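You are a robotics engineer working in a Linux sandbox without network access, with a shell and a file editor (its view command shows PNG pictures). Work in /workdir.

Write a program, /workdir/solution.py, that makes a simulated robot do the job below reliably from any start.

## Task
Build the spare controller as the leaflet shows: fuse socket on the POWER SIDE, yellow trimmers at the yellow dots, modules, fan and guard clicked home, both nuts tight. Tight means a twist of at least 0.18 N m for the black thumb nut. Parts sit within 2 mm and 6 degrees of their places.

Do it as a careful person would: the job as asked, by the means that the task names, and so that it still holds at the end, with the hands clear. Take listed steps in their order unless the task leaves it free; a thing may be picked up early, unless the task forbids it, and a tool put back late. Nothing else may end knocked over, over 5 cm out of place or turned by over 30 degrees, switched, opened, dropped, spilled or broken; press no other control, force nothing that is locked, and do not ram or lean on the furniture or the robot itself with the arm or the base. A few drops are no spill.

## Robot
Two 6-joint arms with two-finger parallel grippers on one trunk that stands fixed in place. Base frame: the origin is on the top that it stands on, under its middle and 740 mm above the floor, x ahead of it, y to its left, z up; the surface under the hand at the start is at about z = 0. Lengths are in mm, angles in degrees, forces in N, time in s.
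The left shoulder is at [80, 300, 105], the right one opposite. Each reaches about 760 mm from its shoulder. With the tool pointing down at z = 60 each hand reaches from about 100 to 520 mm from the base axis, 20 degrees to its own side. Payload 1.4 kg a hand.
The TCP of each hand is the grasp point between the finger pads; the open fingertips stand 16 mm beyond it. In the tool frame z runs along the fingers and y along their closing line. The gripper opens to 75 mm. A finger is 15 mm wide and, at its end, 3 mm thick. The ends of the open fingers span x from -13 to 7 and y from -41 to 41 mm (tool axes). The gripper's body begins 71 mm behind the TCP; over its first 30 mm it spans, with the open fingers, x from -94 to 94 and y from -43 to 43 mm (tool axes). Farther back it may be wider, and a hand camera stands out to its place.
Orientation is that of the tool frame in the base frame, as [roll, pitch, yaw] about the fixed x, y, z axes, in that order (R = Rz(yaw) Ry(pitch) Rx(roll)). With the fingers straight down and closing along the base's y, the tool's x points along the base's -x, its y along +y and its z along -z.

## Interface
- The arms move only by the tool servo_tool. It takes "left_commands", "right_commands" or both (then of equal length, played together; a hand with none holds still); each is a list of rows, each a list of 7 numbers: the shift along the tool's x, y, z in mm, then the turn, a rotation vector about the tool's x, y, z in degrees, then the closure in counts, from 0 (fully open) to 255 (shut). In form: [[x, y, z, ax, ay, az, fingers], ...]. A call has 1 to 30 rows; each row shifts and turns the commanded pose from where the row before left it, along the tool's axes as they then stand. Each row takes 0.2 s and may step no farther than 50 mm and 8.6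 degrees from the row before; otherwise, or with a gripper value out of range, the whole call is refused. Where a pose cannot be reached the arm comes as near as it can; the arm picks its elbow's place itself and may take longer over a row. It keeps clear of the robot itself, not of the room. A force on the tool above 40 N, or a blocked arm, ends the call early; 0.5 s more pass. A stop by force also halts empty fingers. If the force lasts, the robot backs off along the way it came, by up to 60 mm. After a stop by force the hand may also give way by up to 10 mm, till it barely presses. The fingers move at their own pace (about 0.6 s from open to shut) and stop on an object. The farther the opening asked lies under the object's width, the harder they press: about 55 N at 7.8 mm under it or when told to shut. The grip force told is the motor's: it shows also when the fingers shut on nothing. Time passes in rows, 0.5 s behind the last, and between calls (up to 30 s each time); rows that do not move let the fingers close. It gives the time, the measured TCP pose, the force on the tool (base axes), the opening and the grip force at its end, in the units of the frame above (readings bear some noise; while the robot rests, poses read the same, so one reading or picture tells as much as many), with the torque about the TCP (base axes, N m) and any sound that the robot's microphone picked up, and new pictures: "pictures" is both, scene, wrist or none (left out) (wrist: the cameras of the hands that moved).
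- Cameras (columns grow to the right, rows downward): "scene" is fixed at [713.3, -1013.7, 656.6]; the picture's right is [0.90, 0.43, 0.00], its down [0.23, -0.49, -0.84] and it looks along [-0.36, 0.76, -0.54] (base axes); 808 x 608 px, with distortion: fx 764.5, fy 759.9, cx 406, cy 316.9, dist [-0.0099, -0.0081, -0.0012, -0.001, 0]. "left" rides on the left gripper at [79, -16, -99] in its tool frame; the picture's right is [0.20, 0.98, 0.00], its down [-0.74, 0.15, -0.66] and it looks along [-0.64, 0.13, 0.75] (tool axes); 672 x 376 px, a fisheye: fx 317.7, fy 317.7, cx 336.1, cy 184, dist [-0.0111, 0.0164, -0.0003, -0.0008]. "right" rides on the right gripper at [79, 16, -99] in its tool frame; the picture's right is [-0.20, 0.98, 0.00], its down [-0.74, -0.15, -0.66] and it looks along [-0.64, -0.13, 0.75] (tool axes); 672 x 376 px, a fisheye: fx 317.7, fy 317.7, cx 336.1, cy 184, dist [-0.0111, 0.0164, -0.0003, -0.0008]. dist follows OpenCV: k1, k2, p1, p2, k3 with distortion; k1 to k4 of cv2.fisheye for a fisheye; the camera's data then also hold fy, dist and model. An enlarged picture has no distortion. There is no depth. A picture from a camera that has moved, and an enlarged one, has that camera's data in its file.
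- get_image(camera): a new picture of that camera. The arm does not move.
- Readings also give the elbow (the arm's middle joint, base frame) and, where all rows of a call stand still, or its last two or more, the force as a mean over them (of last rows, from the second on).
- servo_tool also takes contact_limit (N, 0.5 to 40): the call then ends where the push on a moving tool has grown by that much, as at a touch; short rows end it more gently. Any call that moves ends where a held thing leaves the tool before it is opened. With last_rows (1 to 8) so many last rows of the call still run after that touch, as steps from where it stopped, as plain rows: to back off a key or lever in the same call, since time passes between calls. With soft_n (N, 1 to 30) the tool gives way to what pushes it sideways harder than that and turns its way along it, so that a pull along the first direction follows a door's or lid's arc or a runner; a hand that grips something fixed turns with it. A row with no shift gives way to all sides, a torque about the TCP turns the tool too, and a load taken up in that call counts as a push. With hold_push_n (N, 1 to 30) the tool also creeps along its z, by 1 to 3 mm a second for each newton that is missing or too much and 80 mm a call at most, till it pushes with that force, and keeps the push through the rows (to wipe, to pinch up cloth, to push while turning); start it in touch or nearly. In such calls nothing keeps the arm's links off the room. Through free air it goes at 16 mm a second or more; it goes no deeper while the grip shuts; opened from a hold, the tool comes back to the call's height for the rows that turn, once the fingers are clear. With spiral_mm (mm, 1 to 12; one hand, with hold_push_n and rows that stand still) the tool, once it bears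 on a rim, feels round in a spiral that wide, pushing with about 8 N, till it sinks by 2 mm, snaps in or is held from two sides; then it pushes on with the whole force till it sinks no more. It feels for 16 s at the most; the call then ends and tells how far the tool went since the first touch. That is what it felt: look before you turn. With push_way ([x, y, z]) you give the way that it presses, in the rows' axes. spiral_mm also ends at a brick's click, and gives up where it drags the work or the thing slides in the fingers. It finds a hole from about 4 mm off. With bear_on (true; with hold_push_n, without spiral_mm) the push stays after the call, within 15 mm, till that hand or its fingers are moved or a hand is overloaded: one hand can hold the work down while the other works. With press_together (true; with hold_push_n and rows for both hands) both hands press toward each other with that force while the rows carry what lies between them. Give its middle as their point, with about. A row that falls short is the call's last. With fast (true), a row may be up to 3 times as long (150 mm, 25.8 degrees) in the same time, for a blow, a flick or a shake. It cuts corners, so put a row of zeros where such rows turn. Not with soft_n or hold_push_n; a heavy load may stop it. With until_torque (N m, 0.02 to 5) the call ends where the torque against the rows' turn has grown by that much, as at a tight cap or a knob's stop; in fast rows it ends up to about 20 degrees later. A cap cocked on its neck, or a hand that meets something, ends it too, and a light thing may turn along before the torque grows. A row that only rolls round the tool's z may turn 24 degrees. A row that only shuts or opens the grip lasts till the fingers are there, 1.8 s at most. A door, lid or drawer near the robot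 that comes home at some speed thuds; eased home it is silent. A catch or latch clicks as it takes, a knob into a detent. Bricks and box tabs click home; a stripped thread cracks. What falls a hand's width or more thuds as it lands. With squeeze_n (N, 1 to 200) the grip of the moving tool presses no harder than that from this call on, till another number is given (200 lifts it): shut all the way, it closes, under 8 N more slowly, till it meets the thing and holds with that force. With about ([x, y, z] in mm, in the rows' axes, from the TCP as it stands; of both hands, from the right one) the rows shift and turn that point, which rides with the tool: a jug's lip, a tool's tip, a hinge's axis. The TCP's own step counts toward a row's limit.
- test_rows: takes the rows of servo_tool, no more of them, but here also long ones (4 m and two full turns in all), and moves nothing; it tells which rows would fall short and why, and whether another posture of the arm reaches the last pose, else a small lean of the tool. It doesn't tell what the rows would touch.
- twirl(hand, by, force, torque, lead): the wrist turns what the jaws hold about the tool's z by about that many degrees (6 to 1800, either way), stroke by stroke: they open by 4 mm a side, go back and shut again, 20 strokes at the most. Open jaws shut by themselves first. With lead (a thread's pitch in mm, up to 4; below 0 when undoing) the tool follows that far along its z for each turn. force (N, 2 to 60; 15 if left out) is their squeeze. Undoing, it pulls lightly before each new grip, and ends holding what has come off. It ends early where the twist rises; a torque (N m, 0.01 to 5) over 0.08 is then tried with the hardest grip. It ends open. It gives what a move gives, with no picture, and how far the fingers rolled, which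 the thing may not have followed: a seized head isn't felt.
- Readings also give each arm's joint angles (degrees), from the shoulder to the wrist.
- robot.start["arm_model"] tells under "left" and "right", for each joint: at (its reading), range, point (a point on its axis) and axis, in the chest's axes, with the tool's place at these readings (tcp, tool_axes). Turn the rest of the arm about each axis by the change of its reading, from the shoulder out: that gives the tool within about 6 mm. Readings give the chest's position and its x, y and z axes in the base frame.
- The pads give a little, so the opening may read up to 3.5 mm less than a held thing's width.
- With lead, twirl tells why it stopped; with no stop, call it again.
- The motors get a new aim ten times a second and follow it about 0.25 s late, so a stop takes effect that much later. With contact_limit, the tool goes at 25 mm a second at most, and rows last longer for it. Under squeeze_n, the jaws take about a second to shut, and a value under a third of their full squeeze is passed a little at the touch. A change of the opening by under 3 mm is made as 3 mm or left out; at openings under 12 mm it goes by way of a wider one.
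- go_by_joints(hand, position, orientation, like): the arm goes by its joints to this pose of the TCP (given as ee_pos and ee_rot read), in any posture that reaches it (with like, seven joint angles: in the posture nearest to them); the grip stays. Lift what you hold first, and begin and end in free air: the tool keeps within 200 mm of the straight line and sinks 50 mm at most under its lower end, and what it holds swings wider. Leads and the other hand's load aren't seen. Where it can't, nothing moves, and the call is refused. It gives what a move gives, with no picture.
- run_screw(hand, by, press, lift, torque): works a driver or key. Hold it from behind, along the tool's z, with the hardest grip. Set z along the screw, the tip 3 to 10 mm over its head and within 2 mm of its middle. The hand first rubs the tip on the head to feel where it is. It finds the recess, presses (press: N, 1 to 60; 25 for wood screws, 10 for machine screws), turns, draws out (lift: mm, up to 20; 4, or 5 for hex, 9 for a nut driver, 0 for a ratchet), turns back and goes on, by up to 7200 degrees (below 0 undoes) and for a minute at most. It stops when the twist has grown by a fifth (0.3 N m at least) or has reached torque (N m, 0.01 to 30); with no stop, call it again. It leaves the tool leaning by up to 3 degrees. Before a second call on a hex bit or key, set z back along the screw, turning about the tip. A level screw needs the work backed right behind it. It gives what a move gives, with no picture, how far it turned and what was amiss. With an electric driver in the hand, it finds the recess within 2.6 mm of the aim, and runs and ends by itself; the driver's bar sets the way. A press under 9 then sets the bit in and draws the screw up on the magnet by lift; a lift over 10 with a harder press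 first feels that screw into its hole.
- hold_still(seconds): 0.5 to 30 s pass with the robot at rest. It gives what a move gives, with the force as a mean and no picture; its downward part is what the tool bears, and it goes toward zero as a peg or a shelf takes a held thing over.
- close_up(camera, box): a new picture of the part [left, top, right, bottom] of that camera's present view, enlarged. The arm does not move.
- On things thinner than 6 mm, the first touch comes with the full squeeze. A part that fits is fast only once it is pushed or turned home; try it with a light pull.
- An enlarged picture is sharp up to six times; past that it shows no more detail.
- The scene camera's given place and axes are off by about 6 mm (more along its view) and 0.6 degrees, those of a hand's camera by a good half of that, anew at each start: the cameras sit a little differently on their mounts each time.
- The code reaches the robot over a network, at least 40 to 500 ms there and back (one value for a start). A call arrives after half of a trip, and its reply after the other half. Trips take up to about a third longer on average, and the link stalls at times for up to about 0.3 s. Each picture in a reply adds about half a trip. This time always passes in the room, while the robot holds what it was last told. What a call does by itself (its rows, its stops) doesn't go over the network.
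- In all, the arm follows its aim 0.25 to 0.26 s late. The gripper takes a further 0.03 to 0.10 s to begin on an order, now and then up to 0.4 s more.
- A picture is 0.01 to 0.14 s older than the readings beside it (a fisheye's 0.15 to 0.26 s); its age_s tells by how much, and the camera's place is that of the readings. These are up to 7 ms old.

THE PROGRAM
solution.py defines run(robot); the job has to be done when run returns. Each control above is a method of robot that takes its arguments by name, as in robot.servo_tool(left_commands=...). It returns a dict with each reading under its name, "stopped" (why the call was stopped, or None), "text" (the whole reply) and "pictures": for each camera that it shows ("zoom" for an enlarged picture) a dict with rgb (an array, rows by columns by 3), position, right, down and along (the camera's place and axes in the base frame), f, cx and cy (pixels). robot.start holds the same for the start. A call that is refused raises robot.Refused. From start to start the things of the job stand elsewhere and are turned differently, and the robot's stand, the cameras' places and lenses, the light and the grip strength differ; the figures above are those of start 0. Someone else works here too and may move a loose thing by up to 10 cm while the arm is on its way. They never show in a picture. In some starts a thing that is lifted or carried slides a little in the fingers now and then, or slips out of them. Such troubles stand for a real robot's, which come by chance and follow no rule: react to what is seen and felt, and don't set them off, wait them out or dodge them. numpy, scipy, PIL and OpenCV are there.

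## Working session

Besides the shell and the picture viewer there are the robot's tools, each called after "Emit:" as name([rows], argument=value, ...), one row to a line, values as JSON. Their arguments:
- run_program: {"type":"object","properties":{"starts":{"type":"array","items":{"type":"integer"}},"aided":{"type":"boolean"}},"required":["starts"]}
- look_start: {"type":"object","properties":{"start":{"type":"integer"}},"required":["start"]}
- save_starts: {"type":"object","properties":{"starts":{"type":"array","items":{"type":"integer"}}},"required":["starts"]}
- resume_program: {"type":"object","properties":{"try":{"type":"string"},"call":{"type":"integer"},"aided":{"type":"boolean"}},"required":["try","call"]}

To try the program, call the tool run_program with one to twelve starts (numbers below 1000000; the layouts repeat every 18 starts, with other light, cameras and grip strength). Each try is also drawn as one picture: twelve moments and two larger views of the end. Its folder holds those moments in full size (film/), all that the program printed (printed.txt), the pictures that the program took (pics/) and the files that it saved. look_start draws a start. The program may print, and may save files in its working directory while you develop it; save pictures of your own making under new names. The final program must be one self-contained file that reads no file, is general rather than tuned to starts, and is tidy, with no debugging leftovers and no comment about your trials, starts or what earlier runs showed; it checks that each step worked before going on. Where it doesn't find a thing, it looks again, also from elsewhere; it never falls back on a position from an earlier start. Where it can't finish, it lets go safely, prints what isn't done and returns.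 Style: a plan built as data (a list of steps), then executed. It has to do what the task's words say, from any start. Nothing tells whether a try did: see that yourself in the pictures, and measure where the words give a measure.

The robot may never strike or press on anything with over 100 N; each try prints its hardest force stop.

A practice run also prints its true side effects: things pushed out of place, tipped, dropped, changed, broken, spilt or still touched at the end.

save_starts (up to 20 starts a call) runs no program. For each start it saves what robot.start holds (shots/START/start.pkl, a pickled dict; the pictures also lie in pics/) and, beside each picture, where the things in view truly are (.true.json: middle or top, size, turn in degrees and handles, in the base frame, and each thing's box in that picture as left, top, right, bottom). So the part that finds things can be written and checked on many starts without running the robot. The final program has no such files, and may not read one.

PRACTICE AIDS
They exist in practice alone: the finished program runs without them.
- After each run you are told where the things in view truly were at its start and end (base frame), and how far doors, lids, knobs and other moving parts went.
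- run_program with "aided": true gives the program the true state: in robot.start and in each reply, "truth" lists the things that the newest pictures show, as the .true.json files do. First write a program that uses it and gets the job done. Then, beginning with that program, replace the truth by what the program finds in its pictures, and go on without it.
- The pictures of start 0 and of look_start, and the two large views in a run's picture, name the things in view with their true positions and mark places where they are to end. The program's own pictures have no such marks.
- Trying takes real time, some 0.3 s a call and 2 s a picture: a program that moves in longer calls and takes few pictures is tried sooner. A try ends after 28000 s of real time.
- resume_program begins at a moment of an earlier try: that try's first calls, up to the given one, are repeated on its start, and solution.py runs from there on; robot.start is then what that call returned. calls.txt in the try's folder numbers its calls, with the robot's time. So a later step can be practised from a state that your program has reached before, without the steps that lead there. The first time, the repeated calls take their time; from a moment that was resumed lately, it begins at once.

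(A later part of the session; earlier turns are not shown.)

```bash
cd /workdir; wc -l src/*.py; cat solution.py
```

```text
   78 src/a_head.py
  147 src/b_shape.py
  140 src/c_parts.py
  349 src/d_view.py
  229 src/e_arm.py
  169 src/f_bench.py
   33 src/g_calibration.py
  181 src/h_plan.py
   71 src/i_move.py
  157 src/j_look.py
   72 src/k_handle.py
   92 src/l_fit.py
 1718 total
import sys; sys.path.insert(0,'/workdir/dev')
from lib import *
def run(robot):
    job=restore('015_start11',36,Counted(robot)); arm=job.arms[0]; step=PLAN[0]
    seat=job.line_up(arm,step,job.goal(step).poses[0])
    for off in [(0,0),(1.5,0),(-1.5,0),(0,1.5),(0,-1.5),(0,0)]:
        job.lower(arm,seat,job.height(arm,seat),job.height(arm,seat)); job.go(arm,[job.over(arm,seat,48)],stride=5)
        DEV(f'RESULT {off} {job.enter(arm,seat@pose((*off,0)),step.mouth)}')
    job.lower(arm,seat,37,4); job.touch_down(arm,seat@inv(arm.hold))
    t=arm.held; job.let_go(arm); t.seated=True; t.pose=job.sight(arm,t,4,(2,1)); t.error=.5
    DEV('board',data=offset(np.eye(4),inv(seat)@t.pose)); checkpoint(job,'board in')
    step=PLAN[1]; t=min(job.bench.all('driver'),key=lambda t:norm(t.middle-(460,-220,0)))
    for k in range(4):
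        t=job.inspect(t); arm,seat=job.fetch(step,t)
        if arm: break
    checkpoint(job,'driver held')
    seat=job.line_up(arm,step,seat); job.enter(arm,seat,step.mouth)
    for f in (5,10,15,20,25,30): job.push(arm,seat,f)
    job.sense_hold(arm,2); job.let_go(arm); t.pose=job.sight(arm,t,4,(2,1)); DEV('driver',data=offset(np.eye(4),inv(job.sight(arm,job.bench.one('board'),4,(2,1)))@t.pose))
```

```bash
cd /workdir; cat src/a_head.py src/b_shape.py src/c_parts.py
```

```text
"""Builds the spare controller as its leaflet shows.

Every part is found by fitting a model of it to the pictures. A planner chains grasps and
stopovers until a part can be set on its seat from above. Lengths are in mm, angles in degrees.
"""
import itertools
from dataclasses import dataclass
from functools import cache, cached_property

import cv2
import numpy as np
from scipy.optimize import least_squares
from scipy.spatial.transform import Rotation

# ---------------------------------------------------------------- poses

UP = np.array([0.0, 0.0, 1.0])
inv = np.linalg.inv
norm = np.linalg.norm


def pose(shift=(0, 0, 0), turn=(0, 0, 0)):
    """A 4 x 4 pose from a shift and a rotation vector."""
    matrix = np.eye(4)
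    matrix[:3, :3] = cv2.Rodrigues(np.radians(np.asarray(turn, float)))[0]
    matrix[:3, 3] = shift
    return matrix


def spin(x=0, y=0, z=0):
    return pose(turn=(x, y, z))


def moved(frame, shift):
    """The same pose, shifted along the outer axes."""
    return pose(shift) @ frame


def placed(frame, point):
    """The same attitude at another point."""
    return moved(frame, np.asarray(point) - frame[:3, 3])


def turn_of(frame):
    return np.degrees(Rotation.from_matrix(frame[:3, :3]).as_rotvec())


def heading(vector):
    return np.degrees(np.arctan2(vector[1], vector[0]))


def angle_between(a, b):
    return np.degrees(np.arctan2(norm(np.cross(a, b)), np.dot(a, b)))


def carry(frame, points):
    """Points, given in a frame or a stack of frames, in the outer axes."""
    points = np.asarray(points, float)
    if frame.ndim == 2:
        return points @ frame[:3, :3].T + frame[:3, 3]
    return points @ frame[:, :3, :3].transpose(0, 2, 1) + frame[:, None, :3, 3]


def offset(frame, target):
    """Shift and turn, in the outer axes, that take a frame to a target."""
    return np.r_[target[:3, 3] - frame[:3, 3], turn_of(target @ inv(frame))]


def nudged(frame, step):
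    """The inverse of offset."""
    return placed(spin(*step[3:]) @ frame, frame[:3, 3] + step[:3])


def aligning(a, b):
    """The least turn that lays direction a along direction b."""
    axis = np.cross(a, b)
    return spin(*axis / (norm(axis) + 1e-12) * angle_between(a, b))


# ---------------------------------------------------------------- shapes

# Each paint's hue and its spread, and the ranges of its saturation and of its brightness over the bench's.
PAINTS = {
    "bench": (-50, 2, 0.22, 0.42, -0.8, 0.1),
    "wood": (-68, 2, 0.22, 0.5, 0.33, 1.2),
    "paper": (-60, 10, 0.03, 0.17, -0.1, 1.5),
    "black": (-40, 15, -0.12, 0.14, -3.0, -0.3),
    "metal": (-40, 10, -0.1, 0.12, -0.6, 1.5),
    "white": (-40, 10, -0.05, 0.08, 0.0, 1.5),
    "blue": (154, 4, 0.3, 0.7, -0.7, 0.7),
    "board": (212, 3, 0.25, 1.2, -1.2, 0.4),
    "green": (222, 5, 0.5, 1.4, -1.2, 0.5),
    "red": (-8, 4, 0.55, 1.6, -1.2, 0.5),
    "purple": (53, 7, 0.28, 1.1, -1.4, 0.6),
    "navy": (123, 6, 0.3, 1.1, -1.2, 0.6),
    "yellow": (-79, 3, 0.55, 1.5, -0.8, 0.7),
    "any": (0, 1e3, -9, 9, -9, 9),
    "other": (0, 1e3, -9, 9, -9, 9),
}
PAINT = {name: number for number, name in enumerate(PAINTS)}
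ANY = PAINT["any"]


@dataclass
class Solid:
    """A convex body between two outlines, each counter-clockwise as seen from the top."""
    foot: np.ndarray
    top: np.ndarray
    paint: str
    rounding: float = 0.0


def prism(outline, z, paint, rounding=0.0):
    foot, top = (np.c_[outline, np.full(len(outline), height)] for height in z)
    return Solid(foot, top, paint, rounding)


def span(half, middle=0.0):
    return middle - half, middle + half


def box(x, y, z, paint, rounding=0.0):
    return prism([(x[0], y[0]), (x[1], y[0]), (x[1], y[1]), (x[0], y[1])], z, paint, rounding)


def rod(x, y, radius, z, paint, sides=12, start=0.0):
    angles = np.radians(start + np.arange(sides) * 360 / sides)
    return prism(np.c_[x + radius * np.cos(angles), y + radius * np.sin(angles)], z, paint)


def dot(x, y, radius, z, paint, sides=12):
    """A round mark or hole in a face at height z."""
    return rod(x, y, radius, (z - 0.05, z + 0.02), paint, sides)


def walls(x, y, thick, z, paint):
    return [box(x, (y[0], y[0] + thick), z, paint), box(x, (y[1] - thick, y[1]), z, paint),
            box((x[0], x[0] + thick), y, z, paint), box((x[1] - thick, x[1]), y, z, paint)]


def shifted(frame, solid):
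    return Solid(carry(frame, solid.foot), carry(frame, solid.top), solid.paint)


class Shape:
    """Painted convex solids, with their faces as planes and their edges as segments."""

    def __init__(self, solids):
        self.solids = solids
        normals, points, paints, first, edges, sides, rounding = [], [], [], [], [], [], []
        for solid in solids:
            count, start = len(solid.foot), len(normals)
            first.append(start)
            for i in range(count):
                j = (i + 1) % count
                normals.append(np.cross(solid.top[j] - solid.foot[i], solid.top[i] - solid.foot[j]))
                points.append((solid.top[i] + solid.top[j] + solid.foot[i] + solid.foot[j]) / 4)
                edges += [(solid.foot[i], solid.foot[j]), (solid.top[i], solid.top[j]),
                          (solid.foot[j], solid.top[j])]
                sides += [(start + i, start + count), (start + i, start + count + 1),
                          (start + i, start + j)]
            for ring, sign in ((solid.foot, -1), (solid.top, 1)):
                normals.append(sign * np.cross(ring, np.roll(ring, -1, 0)).sum(0))
                points.append(ring.mean(0))
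            paints += [PAINT[solid.paint]] * (count + 2)
            rounding += [solid.rounding] * 3 * count
        self.normals = np.array(normals) / norm(normals, axis=1)[:, None]
        self.levels = (self.normals * points).sum(1)
        self.paints, self.first = np.array(paints), np.array(first + [len(normals)])
        self.edges, self.sides, self.rounding = np.array(edges), np.array(sides), np.array(rounding)
        corners = [np.r_[solid.foot, solid.top] for solid in solids]
        self.bounds = np.array([(points.min(0), points.max(0)) for points in corners])
        self.corners = np.concatenate(corners)
        self.middle = (self.corners.min(0) + self.corners.max(0)) / 2
        self.radius = norm(self.corners - self.middle, axis=1).max()

    def cast(self, eye, rays):
        """For unit rays from the eye: how far each goes, and the face that it meets (or -1)."""
        depth, face = np.full(len(rays), np.inf), np.full(len(rays), -1)
        middles = self.bounds.mean(1) - eye
        reach = (middles ** 2).sum(1) - (np.ptp(self.bounds, axis=1) ** 2).sum(1) / 4
        near = (middles @ rays.T) ** 2 >= reach[:, None]
        gaps = self.levels - self.normals @ eye
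        for start, end, aimed in zip(self.first, self.first[1:], near):
            aimed = np.flatnonzero(aimed)
            slope = rays[aimed] @ self.normals[start:end].T + 1e-12
            cut = gaps[start:end] / slope
            entries = np.where(slope < 0, cut, -np.inf)
            entry = entries.max(1)
            hit = (entry < np.where(slope > 0, cut, np.inf).min(1)) & (entry > 0)
            hit &= entry < depth[aimed]
            depth[aimed[hit]], face[aimed[hit]] = entry[hit], start + entries[hit].argmax(1)
        return depth, face

    def skin(self, pitch):
        """Points no farther apart than the pitch all over the faces, and the normal at each."""
        points, faces = [], []
        for solid, first in zip(self.solids, self.first):
            count = len(solid.foot)
            for i in range(count):
                j = (i + 1) % count
                patches = [(i, solid.foot[i], solid.foot[j], solid.top[i], solid.top[j])]
                if i < count // 2 - 1:
                    patches += [(count + k, ring[i], ring[j], ring[-1 - i], ring[-1 - j])
                                for k, ring in enumerate((solid.foot, solid.top))]
                for face, a, b, c, d in patches:
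                    u, v = (np.linspace(0, 1, int(np.ceil(norm(sides, axis=1).max() / pitch)) + 1)[:, None]
                            for sides in ([b - a, d - c], [c - a, d - b]))
                    near, far = a + u * (b - a), c + u * (d - c)
                    points += list((near + v[:, None] * (far - near)).reshape(-1, 3))
                    faces += [first + face] * len(u) * len(v)
        return np.array(points), self.normals[faces]

    def edge_points(self, edge, share, eye):
        """Points along edges, where their rounding shows them to the eye."""
        start, end = self.edges[edge, 0], self.edges[edge, 1]
        points = start + (end - start) * share[:, None]
        normals = self.normals[self.sides[edge]]
        outward = normals.sum(1)
        across = np.cross(end - start, points - eye)
        across *= np.sign((across * outward).sum(1))[:, None]
        facing = (normals * (eye - points)[:, None]).sum(2) > 0
        shown = np.where(facing.all(1)[:, None], outward, across)
        shown /= norm(shown, axis=1)[:, None] + 1e-9
        return points + self.rounding[edge, None] * (shown - outward)


# ---------------------------------------------------------------- the kit

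STUD_X, STUD_TOP, RIM, POST_TOP, BOARD_TOP, SOCKET_TOP, HOOD_TOP = 68, 66, 15.5, 9.6, 1.6, 8.2, 34.7
DRIVER_SOCKETS = [(26 * column, 27) for column in range(-2, 3)]
RADIO_SOCKET, TERMINAL_SOCKET, FUSE_SOCKET = (46, -32), (0, -35), (-46, -33)


def socket(middle, half_x, half_y, paint="black"):
    return walls(span(half_x + 2.64, middle[0]), span(half_y + 2.62, middle[1]), 2.23,
                 (BOARD_TOP, SOCKET_TOP), paint)


def both(x):
    return -x, x


BASE = Shape([
    box(span(83), span(53), (0, 3), "blue"), *walls(span(83), span(53), 3, (0, RIM), "blue"),
    box(span(105), span(12), (0, 3.2), "blue"),
    *[rod(x, y, 5, (3, POST_TOP), "blue") for x in (-70, 0, 70) for y in both(40)],
    *[rod(x, 0, 4.6, (3, 6.2), "metal") for x in both(95)],
    *[rod(x, 0, 2.45, z, paint, 8) for x in both(STUD_X)
      for z, paint in (((3, 55), "any"), ((55, STUD_TOP), "metal"))]])
BOARD = Shape([
    box(span(78), span(48), (0, BOARD_TOP), "board"),
    *[wall for middle in DRIVER_SOCKETS for wall in socket(middle, 6, 8.5)],
    *socket(RADIO_SOCKET, 9, 6), *socket(TERMINAL_SOCKET, 10, 4, "green"), *socket(FUSE_SOCKET, 8, 2),
    *[dot(x, 10.9, 2.7, BOARD_TOP, "yellow", 8) for x, _ in DRIVER_SOCKETS],
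    *[dot(x, 0, 3.2, BOARD_TOP, "any") for x in both(STUD_X)],
    box(span(7, 38), span(7, -7), (BOARD_TOP, 2.8), "black"),
    *[rod(x, -8, 3.5, z, paint) for x in (-34, -46)
      for z, paint in (((BOARD_TOP, 9.4), "black"), ((9.4, 9.6), "metal"))],
    box(span(15), span(6.9, -8), (BOARD_TOP, 3.6), "metal"),
    *[box(span(0.78, x), span(6.9, -8), (BOARD_TOP, 19.4), "metal") for x in np.linspace(-14.25, 14.25, 7)]])
DRIVER = Shape([
    box(span(6), span(8.5), (0, 9), "black", 1.0), box(span(8), span(11), (9, 11.1), "purple", 0.3),
    box(span(6.65), (-4.2, 10), (11.1, 24.1), "metal", 0.3),
    box(span(3.1), (-10.7, -5.8), (11.1, 15.2), "yellow", 0.5)])
RADIO = Shape([
    box(span(9), span(6), (0, 9), "black", 1.0), box(span(12.5), span(8), (9, 11.1), "navy", 0.3),
    box(span(9), span(6.2), (11.1, 20.1), "metal", 0.8)])
TERMINAL = Shape([
    box(span(10), span(4), (0, 7.7), "green", 1.0), box(span(11), span(6.5), (7.7, 21.7), "green", 1.0),
    *[rod(x, 0, 1.75, (21.7, 22.5), "metal", 8) for x in (-7.5, -2.5, 2.5, 7.5)]])
FUSE = Shape([box(span(8), span(2.05), (0, 7.7), "red", 0.7), box(span(9.5), span(3.5), (7.7, 20.7), "red", 0.7)])
HOOD = Shape([
    box(span(83), span(53), (0, HOOD_TOP), "blue"), *walls(span(28.3), span(28.3), 2.9, (HOOD_TOP, 44.4), "blue"),
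    dot(0, 0, 22, HOOD_TOP, "black", 24), *[dot(x, 0, 3.3, HOOD_TOP, "any") for x in both(STUD_X)]])
FAN = Shape([
    prism([(-22, -25), (22, -25), (25, -22), (25, 22), (22, 25), (-22, 25), (-25, 22), (-25, -22)],
          (0, 19.2), "black"), dot(0, 0, 9.2, 19.2, "white", 16)])
GUARD = Shape([
    box(span(28), span(28), (0, 9.5), "white"),
    *[box(span(4.37, 11.22 * x), span(4.37, 11.22 * y), (9.45, 9.52), "any")
      for x, y in itertools.product((-1.5, -0.5, 0.5, 1.5), repeat=2)]])
NUT = Shape([
    rod(0, 0, 6, (0, 3), "any", 8), rod(0, 0, 13.3, (3, 14.7), "black", 8, 22.5),
    dot(0, 0, 4.3, 14.7, "white"), dot(0, 0, 2.85, 14.73, "black")])
TRAY, RAIL = (Shape([box(span(x), span(y), (0, 11.9), "any"), box(span(x), span(y), (11.9, 12), "wood")])
              for x, y in ((95, 55), (45, 6)))
LEAFLET = Shape([shifted(spin(x=63), box(span(210), (0, 297), (-2, 0), "paper"))])
# The room that the leaflet's stand and the wall behind it take up.
BACKDROP = Shape([box(span(210), (10 * step, 195), (0, 20 * step + 15), "other") for step in range(14)]
                 + [box(span(3000), (200, 600), (0, 1000), "other")])


@dataclass
class Pinch:
    """Where the fingers may close on a part: their axis, and the box that the fingertips keep to."""
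    axis: int
    x: tuple
    y: tuple
    z: tuple


@dataclass(eq=False)
class Kind:
    """A kind of part. Its frame stands at the middle of its underside, as it is when fitted."""
    name: str
    shape: Shape
    key: str                # the paint by which it is spotted
    symmetry: int = 1       # how often it looks the same in a full turn
    count: int = 1
    pinches: tuple = ()
    lying: tuple = ()       # how else than upright it may rest
    lean: float = 0.0       # how far from upright it may be let go, and still stand
    floor: float = None     # the height at which other things may lie in it or on it

    @property
    def rests(self):
        return [np.eye(4), *self.lying]

    @property
    def turns(self):
        return [spin(z=360 * step / self.symmetry) for step in range(self.symmetry)]

    def resting(self, attitude, point, level=0.0):
        """Its pose in this attitude, with its middle over a point and its foot on a level."""
        frame = placed(attitude, (0, 0, 0))
        middle, corners = carry(frame, self.shape.middle), carry(frame, self.shape.corners)
        return moved(frame, (*(point[:2] - middle[:2]), level - corners[:, 2].min()))

    def attitudes(self, step):
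        """Every way in which it may rest, turned in such steps."""
        return [spin(z=yaw) @ rest for number, rest in enumerate(self.rests)
                for yaw in np.arange(0, 360 / (1 if number else self.symmetry), step)]

    def apart(self, a, b):
        """The angle between two of its poses, as far as they can be told apart."""
        return min(norm(turn_of(inv(a) @ b @ turn)) for turn in self.turns)


ON_FLANK = (spin(x=90),)
KINDS = {kind.name: kind for kind in [
    Kind("base", BASE, "blue", 2, floor=3),
    Kind("leaflet", LEAFLET, "paper"),
    Kind("tray", TRAY, "wood", 2, floor=8),
    Kind("rail", RAIL, "wood", 2, count=2),
    Kind("board", BOARD, "board", floor=BOARD_TOP, pinches=(
        Pinch(0, span(15), span(6, -8), (4.5, 19)), Pinch(1, span(6), span(6.9, -8), (4.5, 19)))),
    Kind("driver", DRIVER, "purple", count=5, lying=(spin(y=94), spin(y=-94)), lean=10, pinches=(
        Pinch(0, span(6.65), span(5.5, 3), (13, 24)), Pinch(1, span(4.5), span(7.1, 2.9), (16.5, 27)),
        Pinch(1, span(5), span(11), (4, 16)), Pinch(2, span(4.5), span(5.5, 3), (0, 24.1)))),
    Kind("radio", RADIO, "navy", 2, lying=ON_FLANK, lean=8, pinches=(
        Pinch(0, span(9), span(4.5), (12.8, 23)), Pinch(1, span(5.5), span(6.2), (12.8, 22)),
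        Pinch(0, span(12.5), span(5), (4, 16)), Pinch(2, span(5.5), span(4.5), (0, 20.1)))),
    Kind("terminal block", TERMINAL, "green", 2, lying=ON_FLANK, lean=6, pinches=(
        Pinch(0, span(11), span(4), (11, 20)), Pinch(1, span(5.5), span(6.5), (10.5, 20)),
        Pinch(2, span(5.5), span(4), (0, 22)))),
    Kind("fuse", FUSE, "red", 2, lying=ON_FLANK, lean=6, pinches=(
        Pinch(0, span(9.5), span(2.3), (10.5, 19)), Pinch(1, span(5.5), span(3.5), (10, 19)),
        Pinch(2, span(5.5), span(2.3), (0, 20.7)))),
    Kind("hood", HOOD, "blue", 2, floor=HOOD_TOP, pinches=(
        Pinch(0, span(28.3), span(9), (36.5, 44)), Pinch(1, span(9), span(28.3), (36.5, 44)))),
    Kind("fan", FAN, "black", 4, pinches=(Pinch(0, span(25), span(9), (11.5, 19)),)),
    Kind("guard", GUARD, "white", 4, pinches=(Pinch(0, span(28), span(9), (2, 9.5)),)),
    Kind("nut", NUT, "black", 8, count=2, pinches=(Pinch(0, span(12.4), span(6), (4, 14)),)),
]}
```

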